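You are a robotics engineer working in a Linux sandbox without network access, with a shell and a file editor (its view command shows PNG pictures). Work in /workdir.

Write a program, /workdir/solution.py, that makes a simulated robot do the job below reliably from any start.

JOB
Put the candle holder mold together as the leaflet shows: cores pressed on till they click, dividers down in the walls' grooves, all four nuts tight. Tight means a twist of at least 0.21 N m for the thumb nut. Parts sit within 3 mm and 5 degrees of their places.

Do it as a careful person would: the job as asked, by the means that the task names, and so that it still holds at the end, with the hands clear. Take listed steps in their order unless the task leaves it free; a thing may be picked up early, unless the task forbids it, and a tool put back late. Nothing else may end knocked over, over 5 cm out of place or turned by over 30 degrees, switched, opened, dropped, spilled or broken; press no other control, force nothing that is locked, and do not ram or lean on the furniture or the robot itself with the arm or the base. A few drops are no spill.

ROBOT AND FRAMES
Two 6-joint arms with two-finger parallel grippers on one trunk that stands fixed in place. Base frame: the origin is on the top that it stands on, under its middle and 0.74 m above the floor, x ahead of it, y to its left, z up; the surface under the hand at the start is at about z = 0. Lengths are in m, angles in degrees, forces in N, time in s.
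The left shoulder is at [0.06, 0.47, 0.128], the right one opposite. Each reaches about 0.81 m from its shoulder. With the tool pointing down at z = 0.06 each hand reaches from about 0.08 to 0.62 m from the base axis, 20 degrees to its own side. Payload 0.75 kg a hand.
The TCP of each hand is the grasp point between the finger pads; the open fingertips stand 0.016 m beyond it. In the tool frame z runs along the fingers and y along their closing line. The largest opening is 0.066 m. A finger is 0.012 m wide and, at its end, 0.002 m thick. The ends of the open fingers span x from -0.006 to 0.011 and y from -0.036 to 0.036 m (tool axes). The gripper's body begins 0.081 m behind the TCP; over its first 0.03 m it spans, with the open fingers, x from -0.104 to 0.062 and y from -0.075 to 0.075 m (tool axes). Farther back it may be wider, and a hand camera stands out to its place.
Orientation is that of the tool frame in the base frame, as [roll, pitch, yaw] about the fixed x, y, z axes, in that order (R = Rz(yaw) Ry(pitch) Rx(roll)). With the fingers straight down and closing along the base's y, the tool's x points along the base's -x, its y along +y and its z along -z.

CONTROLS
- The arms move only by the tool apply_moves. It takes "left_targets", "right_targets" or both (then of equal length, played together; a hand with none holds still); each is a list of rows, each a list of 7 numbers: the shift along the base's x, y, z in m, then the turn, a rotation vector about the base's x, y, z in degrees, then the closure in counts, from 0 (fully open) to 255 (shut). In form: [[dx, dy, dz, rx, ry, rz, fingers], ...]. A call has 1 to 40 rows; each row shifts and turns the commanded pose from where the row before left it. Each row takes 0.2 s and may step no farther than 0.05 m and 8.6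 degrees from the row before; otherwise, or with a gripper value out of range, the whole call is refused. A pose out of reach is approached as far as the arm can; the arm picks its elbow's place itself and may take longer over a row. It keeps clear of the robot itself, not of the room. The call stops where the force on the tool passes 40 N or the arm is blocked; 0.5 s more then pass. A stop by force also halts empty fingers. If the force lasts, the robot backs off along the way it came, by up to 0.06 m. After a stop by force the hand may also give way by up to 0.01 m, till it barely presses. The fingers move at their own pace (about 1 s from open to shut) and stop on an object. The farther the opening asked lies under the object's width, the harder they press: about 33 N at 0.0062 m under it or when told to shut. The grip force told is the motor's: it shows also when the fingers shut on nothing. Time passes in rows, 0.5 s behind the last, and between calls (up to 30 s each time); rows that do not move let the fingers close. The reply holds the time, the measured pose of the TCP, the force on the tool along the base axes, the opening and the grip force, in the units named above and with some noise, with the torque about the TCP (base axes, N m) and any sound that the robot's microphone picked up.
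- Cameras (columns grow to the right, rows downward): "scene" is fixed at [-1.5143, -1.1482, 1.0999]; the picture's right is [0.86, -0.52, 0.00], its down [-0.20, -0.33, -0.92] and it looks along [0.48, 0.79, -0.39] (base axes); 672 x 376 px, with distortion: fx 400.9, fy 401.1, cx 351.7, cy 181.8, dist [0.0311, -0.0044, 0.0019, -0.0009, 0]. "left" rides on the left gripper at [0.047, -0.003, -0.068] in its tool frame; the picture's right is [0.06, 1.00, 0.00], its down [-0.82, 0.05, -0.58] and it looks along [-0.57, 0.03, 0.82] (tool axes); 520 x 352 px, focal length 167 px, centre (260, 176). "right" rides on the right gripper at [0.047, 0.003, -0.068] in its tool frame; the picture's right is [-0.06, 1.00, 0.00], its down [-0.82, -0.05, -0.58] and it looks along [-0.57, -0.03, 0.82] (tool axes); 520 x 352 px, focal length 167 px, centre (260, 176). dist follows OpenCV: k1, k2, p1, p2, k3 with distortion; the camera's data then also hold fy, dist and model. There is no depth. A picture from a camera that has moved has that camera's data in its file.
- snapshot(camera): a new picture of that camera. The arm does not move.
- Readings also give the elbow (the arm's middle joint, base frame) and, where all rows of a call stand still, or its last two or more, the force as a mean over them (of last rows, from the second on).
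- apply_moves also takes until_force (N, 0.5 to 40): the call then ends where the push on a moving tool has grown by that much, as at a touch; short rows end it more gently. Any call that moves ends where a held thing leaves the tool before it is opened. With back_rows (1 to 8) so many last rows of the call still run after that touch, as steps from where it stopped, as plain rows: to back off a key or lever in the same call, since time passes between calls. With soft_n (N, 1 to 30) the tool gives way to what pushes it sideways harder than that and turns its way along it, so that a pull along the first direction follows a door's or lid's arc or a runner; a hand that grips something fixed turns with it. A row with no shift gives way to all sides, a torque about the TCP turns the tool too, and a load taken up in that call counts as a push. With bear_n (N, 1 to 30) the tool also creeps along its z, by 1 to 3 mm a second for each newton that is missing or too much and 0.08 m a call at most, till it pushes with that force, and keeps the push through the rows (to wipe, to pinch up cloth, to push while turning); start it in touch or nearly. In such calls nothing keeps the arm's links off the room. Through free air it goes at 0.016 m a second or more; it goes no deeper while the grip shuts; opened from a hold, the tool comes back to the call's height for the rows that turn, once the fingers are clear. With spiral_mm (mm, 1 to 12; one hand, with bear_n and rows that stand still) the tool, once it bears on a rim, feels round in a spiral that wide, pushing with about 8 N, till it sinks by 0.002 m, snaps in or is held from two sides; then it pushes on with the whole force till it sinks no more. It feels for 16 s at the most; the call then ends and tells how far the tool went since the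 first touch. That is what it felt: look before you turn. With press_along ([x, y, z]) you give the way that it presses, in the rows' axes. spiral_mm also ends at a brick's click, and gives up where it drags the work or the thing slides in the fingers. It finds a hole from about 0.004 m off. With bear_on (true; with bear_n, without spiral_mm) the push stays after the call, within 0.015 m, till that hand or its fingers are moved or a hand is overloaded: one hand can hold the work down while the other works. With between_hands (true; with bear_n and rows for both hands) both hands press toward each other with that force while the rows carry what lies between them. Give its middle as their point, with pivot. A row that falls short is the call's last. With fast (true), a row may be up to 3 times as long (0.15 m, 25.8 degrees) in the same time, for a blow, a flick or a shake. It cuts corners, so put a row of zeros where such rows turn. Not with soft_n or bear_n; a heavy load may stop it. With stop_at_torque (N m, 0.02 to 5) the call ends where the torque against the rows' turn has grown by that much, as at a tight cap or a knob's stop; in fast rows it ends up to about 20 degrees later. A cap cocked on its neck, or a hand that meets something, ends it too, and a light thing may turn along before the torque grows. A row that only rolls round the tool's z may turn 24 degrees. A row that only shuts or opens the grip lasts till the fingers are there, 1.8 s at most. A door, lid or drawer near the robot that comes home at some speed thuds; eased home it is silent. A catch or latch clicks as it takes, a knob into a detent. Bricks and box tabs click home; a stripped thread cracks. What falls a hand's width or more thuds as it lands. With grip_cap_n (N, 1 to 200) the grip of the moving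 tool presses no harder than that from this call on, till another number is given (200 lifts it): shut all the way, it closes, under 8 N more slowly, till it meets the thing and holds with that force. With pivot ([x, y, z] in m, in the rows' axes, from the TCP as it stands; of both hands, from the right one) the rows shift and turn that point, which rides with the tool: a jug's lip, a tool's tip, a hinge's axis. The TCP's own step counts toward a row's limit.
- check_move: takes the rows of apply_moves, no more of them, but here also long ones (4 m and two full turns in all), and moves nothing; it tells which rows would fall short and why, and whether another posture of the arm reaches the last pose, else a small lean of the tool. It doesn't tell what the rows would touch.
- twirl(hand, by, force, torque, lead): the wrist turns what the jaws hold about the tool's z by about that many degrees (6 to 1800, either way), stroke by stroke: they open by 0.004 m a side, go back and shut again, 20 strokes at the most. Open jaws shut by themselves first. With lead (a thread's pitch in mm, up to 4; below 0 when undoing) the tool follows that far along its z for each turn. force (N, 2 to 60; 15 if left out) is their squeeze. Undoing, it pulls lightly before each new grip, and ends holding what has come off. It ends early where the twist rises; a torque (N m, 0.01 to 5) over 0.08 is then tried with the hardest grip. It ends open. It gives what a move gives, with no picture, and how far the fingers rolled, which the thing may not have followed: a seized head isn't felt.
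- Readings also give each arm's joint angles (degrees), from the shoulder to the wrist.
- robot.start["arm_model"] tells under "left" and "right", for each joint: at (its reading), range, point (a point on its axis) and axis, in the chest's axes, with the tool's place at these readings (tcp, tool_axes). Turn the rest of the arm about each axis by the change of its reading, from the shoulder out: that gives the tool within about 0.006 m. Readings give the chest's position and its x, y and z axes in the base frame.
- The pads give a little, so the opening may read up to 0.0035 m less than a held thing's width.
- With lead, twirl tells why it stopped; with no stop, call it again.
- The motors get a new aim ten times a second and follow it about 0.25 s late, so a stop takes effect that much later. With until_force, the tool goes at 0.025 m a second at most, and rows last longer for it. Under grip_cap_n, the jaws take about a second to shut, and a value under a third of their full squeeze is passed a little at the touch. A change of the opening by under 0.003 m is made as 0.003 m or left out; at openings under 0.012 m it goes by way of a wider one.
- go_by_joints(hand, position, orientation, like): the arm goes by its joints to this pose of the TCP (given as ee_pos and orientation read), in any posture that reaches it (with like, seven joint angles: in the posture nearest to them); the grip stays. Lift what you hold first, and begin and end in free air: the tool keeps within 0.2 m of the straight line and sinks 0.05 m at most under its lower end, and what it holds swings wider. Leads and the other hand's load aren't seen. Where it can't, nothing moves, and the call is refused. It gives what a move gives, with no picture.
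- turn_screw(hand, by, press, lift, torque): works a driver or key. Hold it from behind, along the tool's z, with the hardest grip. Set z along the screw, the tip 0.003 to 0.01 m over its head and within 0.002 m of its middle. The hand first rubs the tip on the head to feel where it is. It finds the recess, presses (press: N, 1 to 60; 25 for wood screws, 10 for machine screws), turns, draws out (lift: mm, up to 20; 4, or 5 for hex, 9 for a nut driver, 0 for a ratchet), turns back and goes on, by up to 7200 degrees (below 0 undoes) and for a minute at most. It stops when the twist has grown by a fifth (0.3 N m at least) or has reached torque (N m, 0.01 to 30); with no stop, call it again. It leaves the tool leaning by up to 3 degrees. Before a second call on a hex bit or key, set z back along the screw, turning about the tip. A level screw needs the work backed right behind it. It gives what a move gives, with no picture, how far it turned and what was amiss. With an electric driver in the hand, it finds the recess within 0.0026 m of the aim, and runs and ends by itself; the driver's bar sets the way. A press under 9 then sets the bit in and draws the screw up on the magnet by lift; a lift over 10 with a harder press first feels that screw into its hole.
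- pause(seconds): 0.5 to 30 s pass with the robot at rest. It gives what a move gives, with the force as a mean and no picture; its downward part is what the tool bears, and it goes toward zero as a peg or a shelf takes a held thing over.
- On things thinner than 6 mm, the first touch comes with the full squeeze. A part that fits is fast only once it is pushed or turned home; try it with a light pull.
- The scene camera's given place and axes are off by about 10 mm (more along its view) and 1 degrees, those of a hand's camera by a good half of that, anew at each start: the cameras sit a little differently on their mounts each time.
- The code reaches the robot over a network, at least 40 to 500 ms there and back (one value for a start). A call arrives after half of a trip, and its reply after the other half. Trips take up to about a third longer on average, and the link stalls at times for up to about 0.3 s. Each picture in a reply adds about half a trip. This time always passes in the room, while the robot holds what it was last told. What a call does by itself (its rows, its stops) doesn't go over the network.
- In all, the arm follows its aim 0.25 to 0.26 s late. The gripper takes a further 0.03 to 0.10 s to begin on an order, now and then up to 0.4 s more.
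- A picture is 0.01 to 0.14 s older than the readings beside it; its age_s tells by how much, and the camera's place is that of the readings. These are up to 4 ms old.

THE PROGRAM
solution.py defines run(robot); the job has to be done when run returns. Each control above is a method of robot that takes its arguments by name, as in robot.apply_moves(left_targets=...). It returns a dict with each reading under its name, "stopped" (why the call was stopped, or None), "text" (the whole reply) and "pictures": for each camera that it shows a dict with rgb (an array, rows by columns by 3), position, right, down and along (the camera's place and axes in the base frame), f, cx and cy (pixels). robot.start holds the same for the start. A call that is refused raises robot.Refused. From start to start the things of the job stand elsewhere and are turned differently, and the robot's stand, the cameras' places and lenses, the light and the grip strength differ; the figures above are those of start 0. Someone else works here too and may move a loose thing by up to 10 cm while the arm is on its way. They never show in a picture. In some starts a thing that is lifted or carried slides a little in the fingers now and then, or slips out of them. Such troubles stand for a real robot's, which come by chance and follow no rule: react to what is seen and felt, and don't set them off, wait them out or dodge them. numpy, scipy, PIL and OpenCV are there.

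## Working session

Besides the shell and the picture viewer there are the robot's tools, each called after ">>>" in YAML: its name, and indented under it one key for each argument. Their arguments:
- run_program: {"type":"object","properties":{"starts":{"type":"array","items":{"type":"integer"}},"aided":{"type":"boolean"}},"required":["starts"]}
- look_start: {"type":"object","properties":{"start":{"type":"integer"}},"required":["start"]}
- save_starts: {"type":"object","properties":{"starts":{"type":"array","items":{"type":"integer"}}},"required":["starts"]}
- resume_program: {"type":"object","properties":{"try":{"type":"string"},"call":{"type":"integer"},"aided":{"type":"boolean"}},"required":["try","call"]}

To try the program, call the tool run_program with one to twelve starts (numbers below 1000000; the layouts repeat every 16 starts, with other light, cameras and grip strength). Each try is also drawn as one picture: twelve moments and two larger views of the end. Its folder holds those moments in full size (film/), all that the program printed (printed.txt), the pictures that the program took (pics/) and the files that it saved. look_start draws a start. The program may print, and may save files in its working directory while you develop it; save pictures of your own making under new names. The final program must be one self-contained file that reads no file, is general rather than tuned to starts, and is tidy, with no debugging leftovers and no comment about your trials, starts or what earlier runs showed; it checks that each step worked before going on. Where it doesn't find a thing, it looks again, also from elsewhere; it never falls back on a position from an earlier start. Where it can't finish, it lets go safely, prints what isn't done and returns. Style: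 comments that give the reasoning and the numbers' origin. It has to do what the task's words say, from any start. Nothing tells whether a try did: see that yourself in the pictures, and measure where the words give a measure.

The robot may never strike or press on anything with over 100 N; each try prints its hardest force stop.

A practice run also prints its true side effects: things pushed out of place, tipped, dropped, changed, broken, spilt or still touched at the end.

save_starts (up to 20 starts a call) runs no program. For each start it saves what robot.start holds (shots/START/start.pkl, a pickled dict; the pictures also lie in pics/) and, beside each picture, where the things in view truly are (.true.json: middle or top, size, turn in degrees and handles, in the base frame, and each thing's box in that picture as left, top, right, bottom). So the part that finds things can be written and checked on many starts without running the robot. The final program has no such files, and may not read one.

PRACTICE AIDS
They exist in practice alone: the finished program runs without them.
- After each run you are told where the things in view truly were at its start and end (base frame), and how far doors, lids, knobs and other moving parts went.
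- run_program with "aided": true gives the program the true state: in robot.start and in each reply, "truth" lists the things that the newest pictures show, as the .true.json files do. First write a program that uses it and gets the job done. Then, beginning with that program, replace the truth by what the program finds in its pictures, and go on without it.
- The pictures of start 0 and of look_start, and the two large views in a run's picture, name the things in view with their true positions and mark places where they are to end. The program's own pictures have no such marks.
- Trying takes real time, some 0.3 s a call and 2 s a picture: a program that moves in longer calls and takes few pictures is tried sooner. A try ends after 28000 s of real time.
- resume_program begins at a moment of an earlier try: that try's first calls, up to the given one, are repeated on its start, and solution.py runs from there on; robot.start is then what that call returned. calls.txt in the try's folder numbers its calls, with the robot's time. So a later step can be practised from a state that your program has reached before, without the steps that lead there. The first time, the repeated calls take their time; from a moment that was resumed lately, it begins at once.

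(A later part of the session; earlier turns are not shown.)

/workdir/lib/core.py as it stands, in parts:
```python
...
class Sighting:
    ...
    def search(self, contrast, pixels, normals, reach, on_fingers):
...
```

```bash
cd /workdir && grep -nE "loose|plan |TROUBLE|SLIP|UNSEEN|TRUE|fallen|find_mold|FLIPPED" runs/028_start80/log.txt | cut -c1-330 | head -70
```

```text
2:[50] loose [('core', [442.0, -95.0, 0.0]), ('core', [452.0, -346.0, 0.0]), ('nut', [488.0, -200.0, 0.0]), ('nut', [551.0, -286.0, 0.0]), ('nut', [364.0, -328.0, 0.0]), ('divider', [308.0, -257.0, 6.0]), ('divider', [272.0, -257.0, 6.0]), ('divider', [344.0, -257.0, 6.0]), ('divider', [380.0, -258.0, 6.0])]
3:[50] loose [('core', [442.0, -95.0, 0.0]), ('core', [452.0, -346.0, 0.0]), ('nut', [488.0, -200.0, 0.0]), ('nut', [551.0, -286.0, 0.0]), ('nut', [363.0, -328.0, 0.0]), ('divider', [308.0, -258.0, 6.0]), ('divider', [272.0, -258.0, 6.0]), ('divider', [344.0, -258.0, 6.0]), ('divider', [380.0, -258.0, 6.0])]
4:[50] UNSEEN wall [0.295, 0.182, 0.02] tilt 0 yaw -177.0
5:[50] UNSEEN wall [0.304, 0.31, 0.02] tilt 0 yaw -5.0
6:[50] UNSEEN core [0.41, -0.001, 0.009] tilt 0 yaw -30.0
7:[50] plan core right direct 1.7 from [ 452.9  -346.48] to [0. 0.] lean 0 room 0.009
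46:[80] plan core right direct 1.9 from [441.89 -95.23] to [-69.   0.] lean 0 room 0.009
69:[100] TROUBLE no core is in sight that a hand could bring to its place
70:[127] find_mold [(847, 982), (848, 979), (1, 556), (1, 105), (3, 488), (0, 87)] [208.36 -15.71]
71:[127] loose [('nut', [489.0, -200.0, 0.0]), ('nut', [552.0, -286.0, 0.0]), ('nut', [424.0, -175.0, 0.0]), ('nut', [364.0, -329.0, 0.0]), ('divider', [272.0, -258.0, 6.0]), ('divider', [380.0, -259.0, 6.0]), ('divider', [308.0, -258.0, 6.0]), ('divider', [344.0, -259.0, 6.0])]
72:[137] fallen core (False, array([412.03,  -3.27,   9.21]), 2, -2)
73:[148] fallen wall (True, array([ -4.12, 214.22,  23.07]), 36, 91)
74:[148] UNSEEN wall [0.295, 0.182, 0.02] tilt 0 yaw -177.0
75:[148] UNSEEN wall [0.304, 0.31, 0.02] tilt 0 yaw -5.0
76:[148] TRUE wall [0.295, 0.182, 0.02] tilt 0 yaw -177.0
77:[148] TRUE wall [0.304, 0.31, 0.02] tilt 0 yaw -5.0
78:[148] TRUE core [0.41, -0.001, 0.009] tilt 0 yaw -30.0
79:[148] plan core right direct 2.6 from [412.28  -3.2 ] to [69.  0.] lean -10 room 0.009
81:[151] TROUBLE the core is not where it was
82:[179] find_mold [(482, 538), (13, 306), (91, 961), (84, 1025), (6, 295), (1, 71)] [208.   -15.75]
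83:[179] loose [('core', [414.0, 75.0, 0.0]), ('nut', [551.0, -286.0, 0.0]), ('nut', [423.0, -175.0, 0.0]), ('nut', [363.0, -329.0, 0.0]), ('nut', [488.0, -200.0, 0.0]), ('divider', [272.0, -258.0, 6.0]), ('divider', [308.0, -258.0, 6.0]), ('divider', [344.0, -258.0, 6.0]), ('divider', [380.0, -258.0, 6.0])]
84:[189] fallen wall None
85:[201] fallen wall None
86:[201] UNSEEN wall [0.295, 0.182, 0.02] tilt 0 yaw -177.0
87:[201] UNSEEN wall [0.304, 0.31, 0.02] tilt 0 yaw -5.0
88:[201] TRUE wall [0.295, 0.182, 0.02] tilt 0 yaw -177.0
89:[201] TRUE wall [0.304, 0.31, 0.02] tilt 0 yaw -5.0
90:[201] plan core left direct 2.0 from [413.8   74.65] to [69.  0.] lean 0 room 0.009
130:[233] TROUBLE no wall is in sight that a hand could bring to its place
131:[260] find_mold [(894, 1075), (33, 295), (3, 403), (0, 86), (6, 422), (0, 89)] [208.15 -15.25]
132:[260] loose [('nut', [364.0, -329.0, 0.0]), ('nut', [488.0, -200.0, 0.0]), ('nut', [552.0, -286.0, 0.0]), ('nut', [423.0, -175.0, 0.0]), ('divider', [272.0, -258.0, 6.0]), ('divider', [308.0, -258.0, 6.0]), ('divider', [380.0, -259.0, 6.0]), ('divider', [343.0, -258.0, 6.0])]
133:[270] fallen wall None
134:[282] fallen wall None
135:[282] UNSEEN wall [0.295, 0.182, 0.02] tilt 0 yaw -177.0
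136:[282] UNSEEN wall [0.304, 0.31, 0.02] tilt 0 yaw -5.0
137:[282] TRUE wall [0.295, 0.182, 0.02] tilt 0 yaw -177.0
138:[282] TRUE wall [0.304, 0.31, 0.02] tilt 0 yaw -5.0
139:[282] TROUBLE no wall is in sight that a hand could bring to its place
140:[309] find_mold [(919, 1137), (910, 1124), (2, 684), (1, 94), (3, 515), (1, 70)] [208.15 -15.31]
141:[309] loose [('nut', [423.0, -175.0, 0.0]), ('nut', [488.0, -200.0, 0.0]), ('nut', [364.0, -329.0, 0.0]), ('nut', [551.0, -286.0, 0.0]), ('divider', [272.0, -258.0, 6.0]), ('divider', [380.0, -258.0, 6.0]), ('divider', [308.0, -258.0, 6.0]), ('divider', [344.0, -258.0, 6.0])]
142:[319] fallen wall None
143:[331] fallen wall None
144:[331] UNSEEN wall [0.295, 0.182, 0.02] tilt 0 yaw -177.0
145:[331] UNSEEN wall [0.304, 0.31, 0.02] tilt 0 yaw -5.0
146:[331] TRUE wall [0.295, 0.182, 0.02] tilt 0 yaw -177.0
147:[331] TRUE wall [0.304, 0.31, 0.02] tilt 0 yaw -5.0
148:[331] TROUBLE no wall is in sight that a hand could bring to its place
149:[358] find_mold [(534, 615), (13, 467), (7, 344), (3, 73), (17, 347), (1, 68)] [207.89 -15.45]
150:[358] loose [('nut', [551.0, -286.0, 0.0]), ('nut', [363.0, -329.0, 0.0]), ('nut', [488.0, -200.0, 0.0]), ('nut', [423.0, -175.0, 0.0]), ('divider', [272.0, -257.0, 6.0]), ('divider', [308.0, -258.0, 6.0]), ('divider', [344.0, -258.0, 6.0]), ('divider', [380.0, -258.0, 6.0])]
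151:[368] fallen wall None
152:[380] fallen wall None
153:[380] UNSEEN wall [0.295, 0.182, 0.02] tilt 0 yaw -177.0
154:[380] UNSEEN wall [0.304, 0.31, 0.02] tilt 0 yaw -5.0
155:[380] TRUE wall [0.295, 0.182, 0.02] tilt 0 yaw -177.0
156:[380] TRUE wall [0.304, 0.31, 0.02] tilt 0 yaw -5.0
157:[380] TROUBLE no wall is in sight that a hand could bring to its place
158:[407] find_mold [(891, 1071), (35, 301), (3, 398), (0, 85), (7, 436), (0, 91)] [208.25 -15.22]
159:[407] loose [('nut', [364.0, -328.0, 0.0]), ('nut', [489.0, -200.0, 0.0]), ('nut', [552.0, -286.0, 0.0]), ('nut', [423.0, -175.0, 0.0]), ('divider', [272.0, -258.0, 6.0]), ('divider', [308.0, -258.0, 6.0]), ('divider', [380.0, -258.0, 6.0]), ('divider', [343.0, -258.0, 6.0])]
160:[417] fallen wall None
161:[429] fallen wall None
162:[429] UNSEEN wall [0.295, 0.182, 0.02] tilt 0 yaw -177.0
163:[429] UNSEEN wall [0.304, 0.31, 0.02] tilt 0 yaw -5.0
164:[429] TRUE wall [0.295, 0.182, 0.02] tilt 0 yaw -177.0
165:[429] TRUE wall [0.304, 0.31, 0.02] tilt 0 yaw -5.0
166:[429] TROUBLE no wall is in sight that a hand could bring to its place
167:[456] find_mold [(946, 1120), (930, 1116), (5, 576), (0, 88), (0, 638), (0, 95)] [208.42 -15.41]
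168:[456] loose [('nut', [488.0, -200.0, 0.0]), ('nut', [424.0, -175.0, 0.0]), ('nut', [552.0, -286.0, 0.0]), ('nut', [364.0, -329.0, 0.0]), ('divider', [272.0, -258.0, 6.0]), ('divider', [380.0, -258.0, 6.0]), ('divider', [308.0, -258.0, 6.0]), ('divider', [344.0, -259.0, 6.0])]
169:[466] fallen wall None
170:[478] fallen wall None
171:[478] UNSEEN wall [0.295, 0.182, 0.02] tilt 0 yaw -177.0
```

```bash
cd /workdir && cat src/c_vision.py
```

```text
# -------------------------------------------------------------------------- vision

TABLE_COLOUR = np.array([170.0, 150.0, 116.0])   # pictures are balanced to this paper colour
EDGE_NOISE = 0.4                                  # px
EDGE_SWELL = 0.25                                 # px
EDGE_BIAS = 0.18                                  # px; blur spreads light toward the dark side


class View:
    """One hand camera picture with the pose that the robot reported for it."""

    def __init__(self, arm, picture, opening):
        self.arm, self.opening, self.raw = arm, opening, picture["rgb"]
        self.focal = picture["f"]
        self.centre = np.array([picture["cx"], picture["cy"]]) - 0.5   # pixels count from their middle
        axes = np.array([picture["right"], picture["down"], picture["along"]]).T
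        self.reported = frame(turn(turn_vector(axes)), picture["position"])
        self.update()

    def update(self):
        """Work out the true poses and the fingers' mask from the arm's present calibration."""
        arm = self.arm
        self.joints = arm.joints_for(arm.reading_behind(self.reported))
        self.tool, self.motions = arm.forward(self.joints + arm.offsets)
        self.camera = self.tool @ arm.mount
        mask = np.zeros(self.raw.shape[:2], np.uint8)
        for s in (-1, 1):
            corners = self.project(carry(inverse(arm.mount), finger_outline(self.opening, s)))
            cv2.fillPoly(mask, [np.round(corners).astype(np.int32)], 1)
        self.fingers = cv2.dilate(mask, np.ones((2 * arm.mask_margin + 1,) * 2, np.uint8))

    def colours(self, pixels):
        """Balanced colours at an array of fractional pixel positions."""
        pixels = np.float32(pixels).reshape(len(pixels), -1, 2)
        values = cv2.remap(np.float32(self.raw), pixels, None, cv2.INTER_LINEAR,
                           borderMode=cv2.BORDER_REPLICATE)
        return values * self.arm.balance

    def project(self, points):
        return points[:, :2] / np.maximum(points[:, 2:], 1e-3) * self.focal + self.centre

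    def shows(self, pixels, behind_fingers=False):
        height, width = self.fingers.shape
        column, row = np.moveaxis(np.round(np.clip(pixels, -1, 1e4)).astype(int), -1, 0)
        inside = (column >= 1) & (column < width - 1) & (row >= 1) & (row < height - 1)
        if behind_fingers:
            return inside
        return inside & (self.fingers[row * inside, column * inside] == 0)

    def hidden(self, points, solids):
        """Which points (camera axes) lie behind one of the solids, grown by 1 mm."""
        hidden = np.zeros(len(points), bool)
        for pose, half, _ in solids:
            local = inverse(pose) @ self.camera
            rays = points @ local[:3, :3].T + 1e-12
            ends = (np.array([-1, 1])[:, None, None] * (half + 0.001) - local[:3, 3]) / rays
            enter, leave = ends.min(axis=0).max(axis=1), ends.max(axis=0).min(axis=1)
            hidden |= (enter < leave) & (enter < 0.985) & (leave > 0)
        return hidden


class Sighting:
    """Where a model's edges truly run in a view, sought across each edge within `reach` px."""

    def __init__(self, view, edges, local, reach, solids=(), on_fingers=False):
        self.view = view
        points = carry(local, edges[:, :3])
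        pixels = view.project(points)
        tangent, outward = (view.project(points + 1e-4 * edges[:, i:i + 3] @ local[:3, :3].T) - pixels
                            for i in (3, 6))
        normals = tangent[:, ::-1] * [1, -1] / (np.linalg.norm(tangent, axis=1)[:, None] + 1e-12)
        normals *= np.sign(np.sum(normals * outward, axis=1))[:, None]
        seen = (points[:, 2] > 0.02) & view.shows(pixels, on_fingers) & ~view.hidden(points, solids)
        self.expected = int(seen.sum())
        edges, pixels, normals = edges[seen], pixels[seen], normals[seen]
        found, offsets = self.search(edges[:, 9:], pixels, normals, reach, on_fingers)
        self.points, self.normals = edges[found, :3], normals[found]
        self.pixels = (pixels + offsets[:, None] * normals)[found]

    def search(self, contrast, pixels, normals, reach, on_fingers):
        if not len(pixels):
            return np.zeros(0, bool), np.zeros(0)
        steps = np.arange(-reach - 1.5, reach + 1.6, 0.5)
        path = pixels[:, None] + steps[:, None] * normals[:, None]
        colours = self.view.colours(path)
        profile = np.sum(colours * contrast[:, None, :3], axis=2)
        clear = self.view.shows(path, on_fingers)
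        fall = (profile[:, :-4] - profile[:, 4:]) / 2 * (clear[:, :-4] & clear[:, 4:])
        fall = np.where(contrast[:, 3:] > 0, np.abs(fall), fall)
        steps, rows = steps[2:-2], np.arange(len(pixels))
        # The strongest peak wins, with a mild preference for one near the expected place.
        peaks = (fall[:, 1:-1] >= fall[:, :-2]) & (fall[:, 1:-1] > fall[:, 2:])
        best = 1 + np.argmax(peaks * fall[:, 1:-1] / (1 + (steps[1:-1] / reach) ** 2), axis=1)
        before, top, after = (fall[rows, best + i] for i in (-1, 0, 1))
        found = peaks[rows, best - 1] & (top > 1) & (before > 0) & (after > 0)
        offsets = steps[best] + 0.25 * (before - after) / np.minimum(before - 2 * top + after, -1e-6)
        inner, outer = (colours[rows, best + i].mean(axis=1) + 1 for i in (0, 4))
        return found, offsets - EDGE_BIAS * np.tanh(2 * np.log(inner / outer))

    def misses(self, local):
        """Distances (px) from the model's edges to those found, and their slopes for a step of it."""
        points, normals = carry(local, self.points), self.normals
        depth = np.maximum(points[:, 2:], 1e-3)
        misses = np.sum((self.view.project(points) - self.pixels) * normals, axis=1)
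        slope = np.c_[normals, -np.sum(normals * points[:, :2], axis=1)[:, None] / depth]
        slope = slope * self.view.focal / depth @ local[:3, :3]
        return misses, np.c_[slope, np.cross(self.points, slope)]


def edge_weights(misses, scale):
    return 1 / (scale * (1 + (misses / (2 * scale)) ** 2)) ** 2


def sight(view, part, pose, reach, around=(), member=None):
    """The edges of a part at this pose, or of one of its riders, in the part's own frame."""
    local = inverse(view.camera) @ pose
    seat = member.seat if member in part.riders else np.eye(4)
    edges = moved(seat, (member or part).edges(inverse(local @ seat)[:3, 3]))
    return Sighting(view, edges, local, reach, solids_of(around, member or part))


class Fit:
    """The pose of a part that best explains its edges in some views, given a first guess.

    The parts `around` may hide it; `members` are those of it and its riders that count."""

    def __init__(self, part, views, guess, covariance, reaches, around=(), members=None):
        prior, pose = np.linalg.inv(covariance), guess
        for reach in reaches:
            sightings = [sight(view, part, pose, reach, around, member)
                         for view in views for member in members or [part]]
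            swells = np.zeros(len(sightings))
            for round_ in range(1, 6):
                scale = max(EDGE_NOISE, reach / round_ ** 2)
                information, pull, self.matched = prior.copy(), prior @ step_between(guess, pose), 0
                for i, sighting in enumerate(sightings):
                    misses, slopes = sighting.misses(inverse(sighting.view.camera) @ pose)
                    weights = edge_weights(misses - swells[i], scale)
                    # Blur swells or shrinks a whole outline a little, which must not pass for nearness.
                    blend = weights / (weights.sum() + EDGE_SWELL ** -2)
                    swells[i] = blend @ misses
                    information += (slopes.T * weights) @ (slopes - blend @ slopes)
                    pull += (slopes.T * weights) @ (misses - swells[i])
                    self.matched += int(np.sum(np.abs(misses - swells[i]) < 0.9))
                pose = nudge(pose, -np.linalg.solve(information, pull))
        self.pose, self.covariance = pose, np.linalg.inv(information)
        self.expected = sum(sighting.expected for sighting in sightings)
        self.share = self.matched / max(self.expected, 1)

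    def good(self, least=14, share=0.6):
        return self.matched >= least and self.share >= share


def camera_doubt(view, pose, shift, angle):
    """What doubt about the camera's pose means for the pose of a thing that it sees."""
    lever = adjoint(inverse(pose) @ view.camera)
    return lever @ spread(shift, shift, angle, angle) @ lever.T


def colour_mask(view, kind):
    """Pixels with a kind's colour; the limits lie between the parts' and the paint spots'."""
    colours = cv2.blur(view.raw, (2, 2)) * view.arm.balance + 1
    clipped = view.raw > 248   # such a channel is taken to be as bright as the brightest
    red, green, blue = np.moveaxis(np.where(clipped, colours.max(axis=2, keepdims=True), colours), -1, 0)
    grey = (blue > 0.86 * red) & (blue < 1.35 * red) & (np.abs(red + blue - 2 * green) < 0.2 * green)
    if kind in ROUND:
        red = np.where(clipped[..., 0], 1.25 * red, red)   # their lit tops overexpose
    if kind == "core":
        return (red > 1.55 * green) & (blue > 1.05 * green) & (red > 60)
    if kind == "nut":
        return (red > 1.3 * green) & (blue < 0.63 * green) & (red > 80)
    if kind == "divider":
        return (red < 0.8 * green) & (blue > 1.25 * green) & (blue > 60)
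    if kind == "wall":
        return grey & (green > 185)
    if kind == "plate":
        return (blue > 0.86 * red) & (red < 1.3 * green) & (blue < 1.4 * green) & (green < 105)
    return grey


def colour_evidence(views, kind, known=()):
    """For each view an image: 1 where a kind's colour shows on none of the known parts, -1 where
    another colour does, and 0 where the fingers or those parts may hide it."""
    images = {}
    for view in views:
        image = images[view] = np.float32(np.where(colour_mask(view, kind), 1, -1))
        for part in known:
            points = carry(inverse(view.camera) @ part.pose, part.points())
            if part.kind != "plate" and points[:, 2].max() > 0.02:
                hull = cv2.convexHull(np.int32(view.project(points[points[:, 2] > 0.02])))
                cover = cv2.fillConvexPoly(np.zeros_like(view.fingers), hull, 1)
                cover = cv2.dilate(cover, np.ones((5, 5), np.uint8)) > 0
                image[cover] = np.maximum(image[cover], 0) * (part.kind != kind)
        image[view.fingers > 0] = 0
    return images


# The map of the table: all that either arm can reach, in 2 mm cells (rows along x).
CELL, MAP_CORNER, MAP_SHAPE = 0.002, np.array([-0.06, -0.66]), (400, 660)
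CELLS = np.moveaxis(np.indices(MAP_SHAPE), 0, -1).reshape(-1, 2) * CELL + MAP_CORNER


def from_above(images, height, doubt=1.0):
    """The images' evidence (-1..1, 0 where unseen) for each cell of the map at this height.

    Only what truly lies at that height falls on the same cell in every view, so a view
    that speaks against a cell counts `doubt` times as much as one that speaks for it."""
    points = np.c_[CELLS, np.full(len(CELLS), height)]
    votes, weights = np.zeros(len(CELLS)), np.zeros(len(CELLS))
    for view, image in images.items():
        local = carry(inverse(view.camera), points)
        pixels, distance = view.project(local), np.linalg.norm(local, axis=1)
        steep = (view.camera[2, 3] - height) / distance
        seen = (local[:, 2] > 0.02) & (steep > 0.35) & view.shows(pixels)
        column, row = np.round(pixels[seen]).astype(int).T
        vote = steep[seen] / distance[seen] * image[row, column]
        votes[seen] += np.minimum(vote, doubt * vote)
        weights[seen] += np.abs(vote)
    return np.float32(np.clip(votes / (weights + 1e-9), -1, 1).reshape(MAP_SHAPE))


def stencil(size, yaw, round_):
    """Weights that score 1 where evidence fills a part's top and is absent just around it."""
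    band = 0.008
    radius = int(math.hypot(size[0] / 2 + band, size[1] / 2 + band) / CELL) + 1
    x, y = np.mgrid[-radius:radius + 1, -radius:radius + 1] * CELL
    along, across = x * math.cos(yaw) + y * math.sin(yaw), y * math.cos(yaw) - x * math.sin(yaw)
    outside = (np.hypot(x, y) - size[0] / 2 if round_ else
               np.maximum(np.abs(along) - size[0] / 2, np.abs(across) - size[1] / 2))
    inner, around = outside <= 0, (outside > 0.001) & (outside <= band)
    return np.float32(inner / inner.sum() - around / around.sum()) / 2


def best_matches(evidence, size, round_, count, least=0.3):
    """The places where a top face of this size fits the evidence best: (score, pose on the table)."""
    yaws = [0.0] if round_ else np.arange(0, 180, 3) * DEG
    score, best_yaw = np.full(MAP_SHAPE, -1, np.float32), np.zeros(MAP_SHAPE)
    for yaw in yaws:
        layer = cv2.filter2D(evidence, -1, stencil(size, yaw, round_), borderType=cv2.BORDER_CONSTANT)
        best_yaw[layer > score] = yaw
        score = np.maximum(score, layer)
    matches = []
    while len(matches) < count and score.max() > least:
        cell = np.unravel_index(np.argmax(score), MAP_SHAPE)
        matches.append((score[cell], upright(*np.array(cell) * CELL + MAP_CORNER, 0, best_yaw[cell])))
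        blot = (cell[::-1], (max(size[1], 0.03) * 1.6 / CELL, size[0] * 1.6 / CELL), -best_yaw[cell] / DEG)
        cv2.ellipse(score, tuple(np.float64(item).tolist() for item in blot), -1, -1)
    return matches


def darkness(part, views, places):
    """How much darker a part's top is at these places than 0.01 m to either side along it (0..1)."""
    shares, weights = [0.0], [1e-9]
    for view in views:
        for x, y in places:
            spots = [(x + dx, y, part.size[2]) for dx in (0, -0.01, 0.01)]
            local = carry(inverse(view.camera) @ part.pose, spots)
            pixels = view.project(local)
            if view.shows(pixels).all() and local[0, 2] > 0.02:
                light = view.colours(pixels).mean(axis=(1, 2)) + 1
                shares.append(1 - light[0] / light[1:].mean())
                weights.append(np.linalg.norm(local[0]) ** -2)
    return np.average(shares, weights=weights)


def face_grooves(wall, views):
    """Turn a standing wall's frame so that +y is the side whose top edge has the dark notches."""
    inset = SIZE["wall"][1] / 2 - GROOVE_DEPTH / 2
    front, back = (darkness(wall, views, [(x, s * inset) for x in GROOVE_X]) for s in (1, -1))
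    if front < back:
        wall.pose = wall.pose @ upright(0, 0, 0, math.pi)


def face_top(part, views, before):
    """Turn a lying part's frame so that +y is where its top went when it toppled from `before`."""
    way = part.middle() - before.middle()
    if before.lying:
        way = before.pose[:3, 1]
    elif part.kind == "wall":
        grooves_up = darkness(part, views, [(x, 0) for x in GROOVE_X]) > 0.08
        way = before.pose[:3, 1] * (-1 if grooves_up else 1)
    if part.pose[:2, 1] @ way[:2] < 0:
        part.pose = part.pose @ upright(0, 0, 0, math.pi)


def detect(kind, views, around=(), floor=0.0):
    """All parts of a kind that stand upright on `floor` in these views, the surest first."""
    evidence = from_above(colour_evidence(views, kind), floor + SIZE[kind][2], 3)
    found = []
    for _, place in best_matches(evidence, SIZE[kind], kind in ROUND, COUNT[kind] + 3):
        part = Part(kind, raised(place, floor))
        covariance = spread(0.01, 0.002, 0.2 * DEG, 3 * DEG)
        fit = Fit(part, views, part.pose, covariance, (5, 3, 2), around)
        if fit.good(share=0.55) and all(gap(fit.pose, other.pose) > 0.015 for _, other in found):
            part.pose = fit.pose
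            if kind == "wall":
                face_grooves(part, views)
            found.append((fit.share, part))
    return [part for _, part in sorted(found, key=lambda item: -item[0])]


def detect_fallen(before, views, around):
    """Find a lost part however it fell: on other things, tilted or on its side.  None if unseen."""
    kind, guesses = before.kind, []
    images = colour_evidence(views, kind, around)
    for top in np.arange(0.008, 0.085, 0.012):
        evidence = from_above(images, top, 2)
        for lying in (False, True):
            part = Part(kind, np.eye(4), lying)
            if top > part.size[2] - 0.007:
                # It is likelier to lie near where it was lost than to be a far patch of its colour.
                guesses += [(score - gap(pose, before.pose), part, raised(pose, top))
                            for score, pose in best_matches(evidence, part.size, part.round, 4, 0.2)]
    best, most = None, 0
    for _, guess, top in sorted(guesses, key=lambda guess: -guess[0])[:8]:
        for roll in np.array([0, -30, 30] if guess.lying else [0]) * DEG:
            pose = top @ frame(turn([roll, 0, 0])) @ upright(0, 0, -guess.size[2])
            part = Part(kind, pose, guess.lying)
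            fit = Fit(part, views, pose, spread(0.01, 0.01, 10 * DEG, 5 * DEG), (8, 5, 3, 2), around)
            log('   fallen?', kind, part.lying, round(_, 2), top[:3, 3] * 1e3, round(roll / DEG), '->', fit.pose[:3, 3] * 1e3, round(tilt_of(fit.pose) / DEG), fit.matched, round(fit.share, 2)) if VERBOSE else 0  # DEV
            part.pose, part.floor = fit.pose, None
            if (fit.good(40, 0.65) and fit.matched * fit.share ** 2 > most
                    and all(np.linalg.norm(part.middle() - other.middle()) > 0.012
                            for other in around if other.kind == kind)):
                best, most = part, fit.matched * fit.share ** 2
    if best and best.lying:
        face_top(best, views, before)
    elif best and kind == "wall":
        face_grooves(best, views)
    return best


VERBOSE = False  # DEV
# --------------------------------------------------------------------- calibration

# Expected sizes of the joints' offsets, and of a camera's shift and turn on its mount.
OFFSET_SPREAD = np.array([1.0, 0.4, 0.4, 2.5, 2.5, 2.5]) * DEG
MOUNT_SPREAD = np.r_[[0.006] * 3, [0.7 * DEG] * 3]


def adjust(arms, sightings, parts, reach):
    """Least squares over both arms' joint offsets and camera mounts and the parts' places.

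    `sightings` pairs each Sighting with its part, or with None for the hand's own fingers."""
    level = [0, 1, 5]   # a standing part can only shift in x and y and turn about z
    first = {thing: 12 * i for i, thing in enumerate(arms)}
    first.update({part: 12 * len(arms) + 3 * i for i, part in enumerate(parts)})
    spreads = np.r_[np.tile(np.r_[OFFSET_SPREAD, MOUNT_SPREAD], len(arms)),
                    np.tile([0.02, 0.02, 0.2], len(parts))]
    for round_ in range(1, 6):
        state = np.concatenate([np.r_[arm.offsets, step_between(arm.nominal_mount, arm.mount)]
                                for arm in arms] + [np.zeros(3 * len(parts))])
        information, pull = np.diag(spreads ** -2.0), state / spreads ** 2
        for sighting, part in sightings:
            view, arm = sighting.view, sighting.view.arm
            tool, motions = arm.forward(view.joints + arm.offsets)
            local = inverse(tool @ arm.mount) @ part.pose if part else inverse(arm.mount)
            misses, slopes = sighting.misses(local)
            columns = np.zeros((len(misses), len(spreads)))
            columns[:, first[arm] + 6:first[arm] + 12] = -slopes @ adjoint(inverse(local))
            if part:
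                columns[:, first[arm]:first[arm] + 6] = -slopes @ adjoint(inverse(part.pose)) @ motions
                columns[:, first[part]:first[part] + 3] = slopes[:, level]
            weighted = columns.T * edge_weights(misses, max(EDGE_NOISE, reach / round_ ** 2))
            information += weighted @ columns
            pull += weighted @ misses
        change = -np.linalg.solve(information, pull)
        for arm in arms:
            arm.offsets = arm.offsets + change[first[arm]:first[arm] + 6]
            arm.mount = nudge(arm.mount, change[first[arm] + 6:first[arm] + 12])
        for part in parts:
            part.pose = part.pose @ upright(*np.insert(change[first[part]:first[part] + 3], 2, 0))


def finger_sightings(views, reach):
    return [(Sighting(view, finger_edges(view.opening), inverse(view.arm.mount), reach, on_fingers=True),
             None) for view in views]


def refine_calibration(arms, views, parts, reaches):
    for reach in reaches:
        sightings = finger_sightings(views, reach) + [
            (sight(view, part, part.pose, reach, parts), part) for view in views for part in parts]
        adjust(arms, sightings, parts, reach)
        for view in views:
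            view.update()
```

```bash
cd /workdir && cat src/e_survey.py; ls runs/028_start80 | head -30; ls runs/028_start80/pics | head -50 | tr '\n' ' '; cat tools/mont.py
```

```text
# -------------------------------------------------------------------------- survey

# Tool places (x, |y|, pitch) at 0.24 m height from which each arm sees its half of the table.
SURVEY = ((0.26, 0.38, 0), (0.42, 0.37, 14), (0.42, 0.17, 14), (0.29, 0.13, 0), (0.16, 0.21, -4))
SURVEY_HEIGHT = 0.24
# Hand turn against the arm's direction, height and pitch, for seeing one place from all sides.
POSTURES = ((-120, 0.21, 0), (-60, 0.15, -12), (0, 0.14, 12), (55, 0.22, 10), (120, 0.16, -6))


def park_pose(arm):
    return tool_pose((0.24, -0.42 * arm.sense, SURVEY_HEIGHT), 0)


def survey(arm, round_):
    """Pictures of the arm's half of the table; each round takes them from other angles."""
    views, yaw = [], (0, 30, -30)[round_ % 3] * arm.sense * DEG
    arm.move(park_pose(arm))
    arm.set_opening(FULL_OPENING)
    for x, y, pitch in SURVEY:
        arm.move(tool_pose((x, -y * arm.sense, SURVEY_HEIGHT), yaw, pitch * DEG), step=0.04)
        views.append(arm.look())
    arm.move(park_pose(arm), step=0.04)
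    return views


def balance_colours(arm, views):
    """Scale the channels so that the brown paper, which fills most of the table, has its standard colour."""
    table, samples = lattice((0.1, 0.5), (-0.5, 0.5), (0, 0)), []
    for view in views:
        local = carry(inverse(view.camera), table)
        pixels = view.project(local)
        column, row = pixels[view.shows(pixels) & (local[:, 2] > 0.02)].astype(int).T
        samples.append(view.raw[row, column] + 1.0)
    samples = np.concatenate(samples)
    red, green, blue = (samples * TABLE_COLOUR / np.median(samples, axis=0)).T
    paper = (red > green) & (red < 1.35 * green) & (blue > 0.6 * green) & (blue < 0.9 * green)
    arm.balance = TABLE_COLOUR / np.median(samples[paper & (green > 70)], axis=0)


def find_mount(arm, views):
    """Place the camera on the hand by the fingers' edges, which are the same in every picture."""
    blend = copy.copy(views[0])
    blend.raw = np.percentile([view.raw for view in views], 75, axis=0)
    for reach in (28, 16, 8, 4, 2):
        adjust([arm], finger_sightings([blend], reach), [], reach)
    arm.mask_margin = 3
    for view in views:
        view.update()


def viewpoint(arm, place, roll, height, pitch):
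    """The tool pose with one of the POSTURES from which the camera sees a place on the table."""
    toward = place - arm.shoulder
    pose = tool_pose((0, 0, height), math.atan2(toward[1], toward[0]) + arm.sense * roll * DEG, pitch * DEG)
    ray = pose[:3, :3] @ [-0.3, 0, 1]   # the middle of the picture's free part
    eye = carry(pose, arm.mount[:3, 3])
    pose[:2, 3] = place[:2] - (eye - ray * eye[2] / ray[2])[:2]
    return pose


def calibration_views(arm, plate):
    """Look at the plate with the hand turned all ways: that tells each joint's offset apart."""
    views = []
    for posture in POSTURES:
        pose = viewpoint(arm, plate.pose[:3, 3], *posture)
        pose[0, 3] = np.clip(pose[0, 3], 0.2, 0.36)   # clear of the mast and of the leaflet
        while not arm.reaches(raised(pose, 0.02), 0) and abs(pose[1, 3]) < 0.3:
            pose[1, 3] -= 0.01 * arm.sense
        arm.move(pose, step=0.04)
        views.append(arm.look())
    arm.move(park_pose(arm), step=0.04)
    return views


def rough_plate(views):
    evidence = from_above(colour_evidence(views, "plate"), PLATE_TOP)
    matches = best_matches(evidence, SIZE["plate"], False, 1, 0.2)
    if not matches:
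        raise Trouble("the base plate is not in sight")
    return Part("plate", matches[0][1])


def calibrate_on_plate(arms, views, plate):
    """Match the plate in each view by itself, from coarse to fine; then match all views at once."""
    for shift, angle, reaches in ((0.015, 4 * DEG, (26, 14, 7, 3)), (0.008, 2 * DEG, (14, 7, 3)),
                                  (0.003, 0.5 * DEG, (5, 3))):
        sightings = finger_sightings(views, 3)
        for view in views:
            fit = Fit(plate, [view], plate.pose, camera_doubt(view, plate.pose, shift, angle), reaches)
            if fit.good(60, 0.7):
                sightings.append((sight(view, plate, fit.pose, 2), plate))
        for reach in (24, 3):
            adjust(arms, sightings, [plate], reach)
        for view in views:
            view.update()
    if any(sum(sighting.view.arm is arm for sighting, part in sightings if part) < 3 for arm in arms):
        raise Trouble("too few pictures show the base plate clearly to calibrate on it")


def find_leaflet(views):
    """The leaflet's easel as a solid.  Seen from above, its foot is where the white paper begins."""
    width, slope, height, depth = 0.42, 20 * DEG, 0.29, 0.08   # an A3 sheet, leaning back
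    evidence = from_above(colour_evidence(views, "paper"), 0.005)
    evidence[:int((0.44 - MAP_CORNER[0]) / CELL)] = -1   # the grey plate and walls lie nearer
    strip = 0.03
    for _, foot in best_matches(evidence, (width, strip), False, 5, 0.2):
        foot = foot @ upright(0, 0, 0, -math.pi / 2)
        if foot[0, 3] < 0.63 and abs(foot[1, 3]) < 0.2 and abs(yaw_of(foot)) < 25 * DEG:
            sheet = foot @ upright(-strip / 2, 0) @ frame(turn([0, slope, 0]))
            return [(sheet @ upright(depth / 2, 0, height / 2), np.array([depth, width, height]) / 2, False)]
    return []
calls.txt
film
film.png
log.pkl
log.txt
pics
printed.txt
shots.pkl
solution.py
stock0101.pkl
stock0153.pkl
stock0234.pkl
stock0283.pkl
stock0332.pkl
stock0381.pkl
stock0430.pkl
stock0479.pkl
v0053_above.jpg
v0058_aim.jpg
v0060_aim.jpg
v0062_aim.jpg
v0065_aim.jpg
v0067_aim.jpg
v0070_aim.jpg
v0072_aim.jpg
v0080_done.jpg
v0083_above.jpg
v0088_aim.jpg
v0090_aim.jpg
v0092_aim.jpg
000_left.json 000_left.png 000_right.json 000_right.png 000_scene.json 000_scene.png 007_left.json 007_left.png 010_left.json 010_left.png 012_left.json 012_left.png 014_left.json 014_left.png 017_left.json 017_left.png 023_right.json 023_right.png 025_right.json 025_right.png 027_right.json 027_right.png 030_right.json 030_right.png 032_right.json 032_right.png 037_left.json 037_left.png 039_left.json 039_left.png 042_left.json 042_left.png 044_left.json 044_left.png 047_left.json 047_left.png 051_right.json 051_right.png 054_right.json 054_right.png 056_right.json 056_right.png 059_right.json 059_right.png 061_right.json 061_right.png 067_right.json 067_right.png 073_right.json 073_right.png import sys, cv2, numpy as np
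# usage: mont.py out scale cols files...
out,scale,cols=sys.argv[1],float(sys.argv[2]),int(sys.argv[3])
ims=[]
for f in sys.argv[4:]:
    rot=f.endswith('@'); f=f.rstrip('@')
    im=cv2.imread(f)
    if rot: im=im[::-1,::-1]
    im=cv2.resize(im,None,fx=scale,fy=scale,interpolation=cv2.INTER_CUBIC if scale>=1 else cv2.INTER_AREA)
    cv2.putText(im,f.split('/')[-1][:-4],(5,im.shape[0]-8),0,0.6,(0,255,255),2)
    ims.append(im)
h=max(i.shape[0] for i in ims); w=max(i.shape[1] for i in ims)
ims=[cv2.copyMakeBorder(i,0,h-i.shape[0],0,w-i.shape[1],cv2.BORDER_CONSTANT) for i in ims]
while len(ims)%cols: ims.append(np.zeros_like(ims[0]))
cv2.imwrite(out,np.vstack([np.hstack(ims[i:i+cols]) for i in range(0,len(ims),cols)]))
```

```bash
cd /workdir && P=runs/028_start80/pics; python3 tools/mont.py tmp/a.png 0.9 3 $P/007_left.png $P/010_left.png $P/012_left.png $P/014_left.png $P/017_left.png $P/037_left.png $P/025_right.png $P/027_right.png $P/030_right.png; cat tools/t_cam.py; cat lib/dev.py
```

```text
"""replay calibrate with spoiled pictures: t_cam.py MODE RUN..."""
import sys,pickle,time; sys.path.insert(0,'/workdir/lib')
import core as c, dev, numpy as np, cv2
c.log=lambda *a:None; c.log_truth=lambda b:None
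MODES=dict(plain={},cyan=dict(gain=(.72,1.08,1.32)),warm=dict(gain=(1.3,1,.68)),green=dict(gain=(.8,1.2,.8)),magenta=dict(gain=(1.2,.8,1.2)),
  dark=dict(gain=(.45,.45,.45),noise=3),bright=dict(gain=(1.35,1.35,1.35)),blur=dict(blur=1.3),noise=dict(noise=9),pale=dict(sat=.75),vivid=dict(sat=1.3))
def spoil(im,rng,gain=(1,1,1),blur=0,noise=0,sat=1):
    im=np.float32(im)
    if blur: im=cv2.GaussianBlur(im,(0,0),blur)
    g=im.mean(2,keepdims=True); im=(g+sat*(im-g))*gain+rng.normal(0,1,im.shape)*noise
    return np.uint8(np.clip(im+.5,0,255))
def go(mode,run):
    f=open(f'/workdir/runs/{run}/log.pkl','rb'); L=[pickle.load(f) for _ in range(60)]; rng=np.random.default_rng(0); T={}
    for n,k,r in L[:51]:
        for p in r.get('pictures',{}).values(): p['rgb']=spoil(p['rgb'],rng,**MODES[mode])
        for t in r.get('truth',[]):
            if t['name'] in dev.KIND: T[t['name'],tuple(np.round(np.array(t['centre'])*100))]=t
    dev.load=lambda run:L; R=dev.Replay(run); b=c.Bench(R)
    try: b.calibrate()
    except c.Trouble as e: return f'TROUBLE {e}',b
    err=[min(np.linalg.norm((p.middle()-t['centre'])[:2]) for t in T.values() if dev.KIND[t['name']]==p.kind) for p in b.parts]
    return f"max err {max(err)*1e3:.0f} miss {[p.kind for p in b.lost]} leaflet {len(b.leaflet)}",b
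if __name__=='__main__':
    for mode in sys.argv[1].split(','):
        for run in sys.argv[2:]:
            t=time.time(); s,b=go(mode,run); print(mode,run,s,'off',(np.r_[b.arms[0].offsets[3:],b.arms[1].offsets[3:]]/c.DEG).round(1),flush=True)
import pickle, time, numpy as np, cv2, os
import core as c
np.set_printoptions(precision=2,suppress=True,linewidth=200)
class Logged:
    """logs every call"""
    def __init__(s,robot):
        s._r=robot; s.start=robot.start; s.Refused=robot.Refused; s.log=[('start',{},robot.start)]; s.truth={}; s.f=open('log.txt','w'); s.t0=time.time()
        s.lf=open('log.pkl','wb'); pickle.dump(s.log[0],s.lf); s.n=0
    def say(s,*a): print(f'[{s.n}]',*a,file=s.f,flush=True)
    def __getattr__(s,name):
        def f(**kw):
            r=getattr(s._r,name)(**kw); s.n+=1; pickle.dump((name,kw,r if s.n<70 else {k:v for k,v in r.items() if k!="pictures"}),s.lf); s.lf.flush(); s.last=r
            if 'truth' in r: s.truth=r['truth']
            extra=[l for l in r.get('text','').split('\n') if not l.startswith(('left_','right_','chest','time_s','taken','left joints','right joints'))]
            if extra or r.get('stopped'): s.say('   <',name,r.get('stopped'),extra)
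            return r
        return f
def load(run):
    f=open(run+'/log.pkl','rb'); L=[]
    while True:
        try: x=pickle.load(f)
        except EOFError: return L
        if isinstance(x,list): return x
        L.append(x)
class Replay:
    Refused=RuntimeError
    def __init__(s,run): s.log=load(run); s.start=s.log[0][2]; s.n=0; s.truth=s.start.get('truth')
    def say(s,*a): print(f'[{s.n}]',*a)
    def __getattr__(s,name):
        def f(**kw):
            s.n+=1; n,k,r=s.log[s.n]; assert n==name,(s.n,n,name)
            if 'truth' in r: s.truth=r['truth']
            return r
        return f
KIND={'mold base plate':'plate','grooved mold wall':'wall','mold divider':'divider','round mold core':'core','thumb nut':'nut'}
def draw(view,parts,k=2,mask=True,reach=None):
    im=cv2.resize(np.uint8(np.clip(view.raw,0,255))[:,:,::-1],None,fx=k,fy=k,interpolation=cv2.INTER_CUBIC)
    if mask:
        cs,_=cv2.findContours(cv2.resize(view.fingers,None,fx=k,fy=k,interpolation=cv2.INTER_NEAREST),cv2.RETR_LIST,cv2.CHAIN_APPROX_SIMPLE); cv2.drawContours(im,cs,-1,(0,200,255),1)
    def dots(U,col):
        for u in U:
            if abs(u).max()<2000: cv2.circle(im,tuple(np.round(((u+.5)*k-.5)*16).astype(int)),16,col,-1,cv2.LINE_AA,4)
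    for p in parts:
        L=c.inverse(view.camera)@p.pose; E=p.edges(c.inverse(L)[:3,3]); X=c.carry(L,E[:,:3]); U=view.project(X); ok=(X[:,2]>.02)&view.shows(U)&~view.hidden(X,c.solids_of(parts,p))
        dots(U[ok],(0,255,0))
        if reach: dots(c.Sighting(view,E,L,reach,c.solids_of(parts,p)).pixels,(0,0,255))
    return im
def grid(ims,cols,path='/workdir/tmp/a.png'):
    ims=list(ims)
    while len(ims)%cols: ims.append(np.zeros_like(ims[0]))
    cv2.imwrite(path,np.vstack([np.hstack(ims[i:i+cols]) for i in range(0,len(ims),cols)]))
def state(run,R):
    """calibrated arms and parts of a survey-only run"""
    import sys,io,contextlib; p=f'/workdir/tmp/{run}.pkl'
    if not os.path.exists(p):
        sys.path.insert(0,'/workdir/tools'); import t_cal
        with contextlib.redirect_stdout(io.StringIO()): arms,V,parts=t_cal.cal('/workdir/runs/'+run)
        for a in arms: a.robot=None
        pickle.dump((arms,V,parts),open(p,'wb'))
    arms,V,parts=pickle.load(open(p,'rb'))
    for a in arms:
        a.robot=R
        if R and 'left_ee_pos' in R.start: a.note(R.start); a.rest=a.joints; a.drag=getattr(a,'drag',c.DRAG)
    return arms,V,parts
```

View /workdir/tmp/a.png

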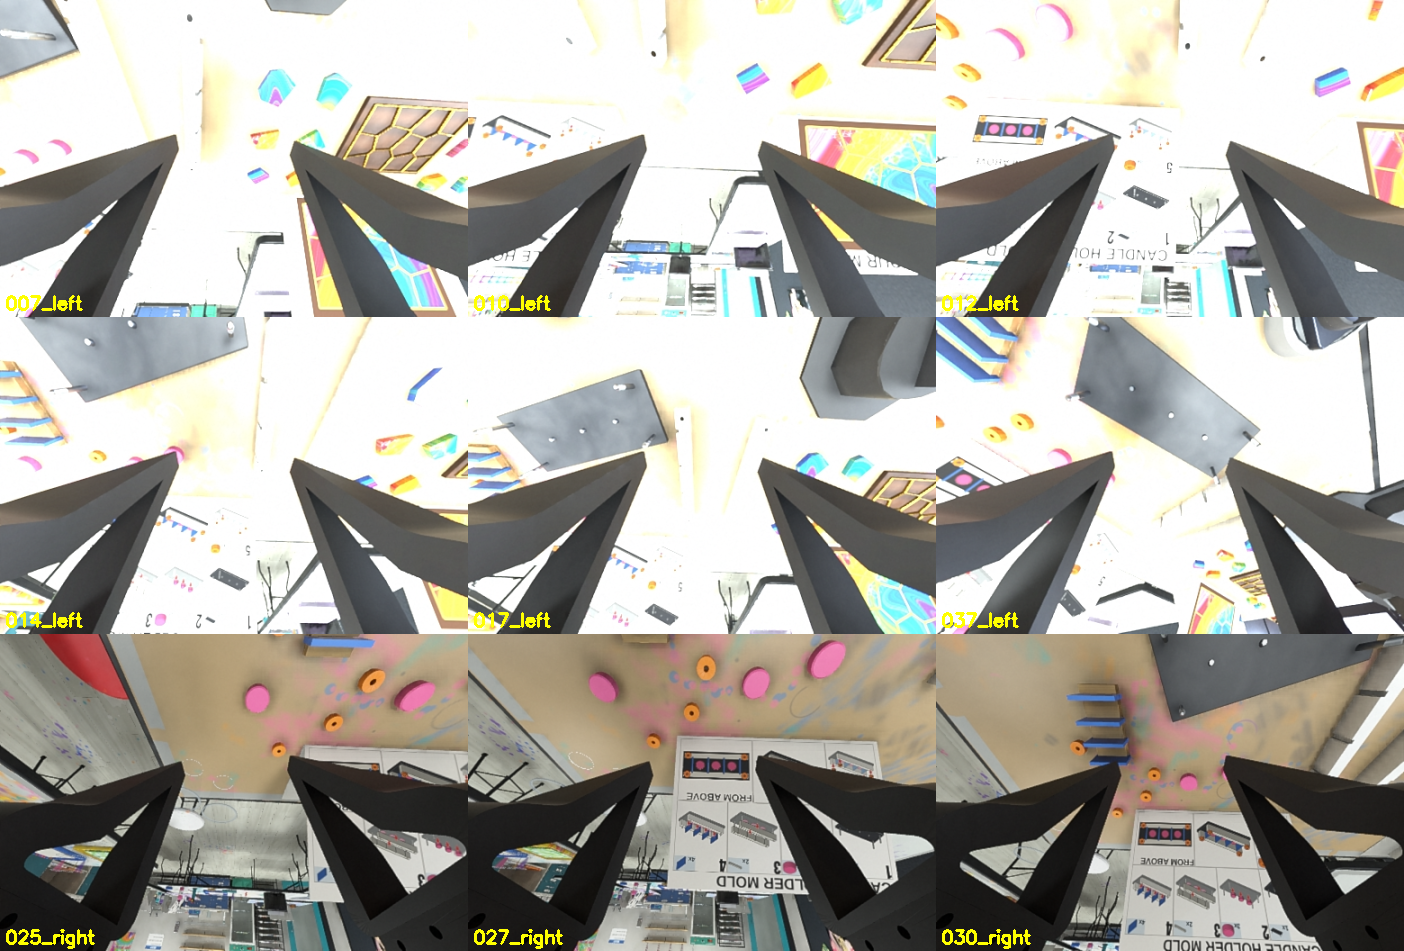

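```bash
cd /workdir && cat > tools/expo.py <<'EOF'
import glob,cv2,numpy as np,re
seen={}
for f in sorted(glob.glob('runs/*/pics/000_*.png')+glob.glob('shots/*/pics/*.png')+glob.glob('shots/*/*.png')):
    m=re.search(r'start(\d+)/|shots/(\d+)/',f); s=int(m.group(1) or m.group(2)); cam=re.search(r'(left|right|scene)',f.split('/')[-1]).group(1)
    seen.setdefault((s,cam),f)
rows=[]
for (s,cam),f in seen.items():
    im=cv2.imread(f)[:,:,::-1]
    top=im[:150] if cam!='scene' else im
    rows.append((cam,s,np.median(top.reshape(-1,3),axis=0),(top.min(axis=2)>248).mean(),(top.max(axis=2)>248).mean(),f))
for cam in ('left','right','scene'):
    R=sorted([r for r in rows if r[0]==cam],key=lambda r:r[2].mean())
    print(cam,len(R),'median level pct',np.percentile([r[2].mean() for r in R],[0,2,10,25,50,75,90,98,100]).round())
    for r in R[:3]+R[-8:]: print('   ',r[1],r[2],round(r[3],2),round(r[4],2))
EOF
python3 tools/expo.py; cat runs/028_start80/pics/007_left.json | head -c 900; ls runs/028_start80/pics | grep -c left
```

```text
left 162 median level pct [100. 113. 120. 130. 139. 148. 156. 167. 255.]
    1020 [115. 104.  82.] 0.0 0.0
    1048 [121. 106.  85.] 0.0 0.0
    6 [127. 112.  90.] 0.0 0.0
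    24 [193. 165. 129.] 0.02 0.06
    1004 [192. 166. 132.] 0.02 0.12
    1034 [188. 164. 138.] 0.02 0.04
    39 [190. 169. 137.] 0.0 0.01
    1079 [198. 171. 135.] 0.0 0.03
    21 [196. 172. 139.] 0.02 0.05
    38 [197. 173. 146.] 0.03 0.04
    80 [255. 255. 254.] 0.6 0.8
right 162 median level pct [117. 122. 130. 137. 143. 154. 163. 171. 174.]
    1050 [139. 119.  93.] 0.0 0.0
    76 [137. 118.  97.] 0.0 0.0
    1051 [141. 122.  96.] 0.0 0.0
    37 [192. 171. 142.] 0.01 0.02
    1044 [202. 170. 134.] 0.0 0.02
    1031 [193. 173. 141.] 0.01 0.02
    82 [194. 174. 143.] 0.0 0.01
    57 [196. 171. 145.] 0.0 0.04
    32 [200. 174. 145.] 0.0 0.01
    78 [198. 176. 145.] 0.0 0.02
    1028 [198. 178. 145.] 0.0 0.02
scene 162 median level pct [ 91.  98. 105. 111. 117. 121. 128. 136. 137.]
    1043 [91. 93. 89.] 0.0 0.0
    66 [95. 92. 90.] 0.0 0.0
    1072 [99. 97. 92.] 0.0 0.0
    1053 [142. 135. 123.] 0.02 0.04
    1073 [148. 136. 116.] 0.0 0.0
    1016 [142. 137. 122.] 0.01 0.02
    69 [147. 139. 119.] 0.0 0.0
    41 [145. 138. 125.] 0.0 0.01
    3 [143. 139. 128.] 0.04 0.07
    38 [145. 140. 125.] 0.0 0.0
    1042 [144. 140. 126.] 0.0 0.0
{"position": [0.2134, 0.378, 0.3058], "right": [-0.0664, 0.9978, 0.0008], "down": [0.8236, 0.0544, 0.5646], "along": [0.5633, 0.0381, -0.8254], "f": 166.9, "cx": 260.0, "cy": 176.0, "age_s": 0.023}190
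```

```bash
cd /workdir && python3 - <<'EOF'
import glob,cv2,numpy as np
fs=sorted(glob.glob('runs/028_start80/pics/*_left.png'),key=lambda f:int(f.split('/')[-1].split('_')[0]))
print([(f.split('/')[-1][:4],int(np.median(cv2.imread(f)[330:345,20:60]))) for f in fs[::6]])
print([f.split('/')[-1][:4] for f in fs][20:60])
EOF
R=runs/028_start80; ls $R | grep jpg | tail -n +14 | tr '\n' ' '; python3 tools/mont.py tmp/a.png 0.65 2 $R/v0204_above.jpg $(ls $R/v02*_aim.jpg | head -2) $R/v02*_done.jpg 2>&1 | tail -1
```

```text
[('000_', 114), ('037_', 253), ('129_', 238), ('191_', 218), ('219_', 118), ('253_', 89), ('277_', 240), ('304_', 111), ('334_', 171), ('361_', 102), ('405_', 253), ('433_', 203), ('460_', 111), ('489_', 175), ('516_', 97), ('558_', 254)]
['195_', '213_', '215_', '217_', '219_', '221_', '240_', '245_', '247_', '249_', '253_', '255_', '258_', '260_', '269_', '275_', '277_', '279_', '281_', '283_', '300_', '302_', '304_', '307_', '309_', '328_', '330_', '332_', '334_', '336_', '353_', '355_', '357_', '359_', '361_', '380_', '382_', '384_', '386_', '388_']
v0100_done.jpg v0151_above.jpg v0205_above.jpg v0210_aim.jpg v0212_aim.jpg v0214_aim.jpg v0217_aim.jpg v0219_aim.jpg v0222_aim.jpg v0224_aim.jpg v0233_done.jpg 
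```

```bash
cd /workdir && R=runs/028_start80; python3 tools/mont.py tmp/a.png 0.65 2 $R/v0151_above.jpg $R/v0205_above.jpg $R/v0212_aim.jpg $R/v0233_done.jpg; python3 - <<'EOF'
import cv2,numpy as np
a=cv2.imread('/workdir/tmp/a.png'); b=[cv2.resize(cv2.imread(f'/workdir/runs/028_start80/pics/000_{c}.png'),(a.shape[1]//2,a.shape[0]//2)) for c in ('left','scene')]
cv2.imwrite('/workdir/tmp/a.png',np.vstack([a,np.hstack(b)]))
EOF
```

```text
(no output)
```

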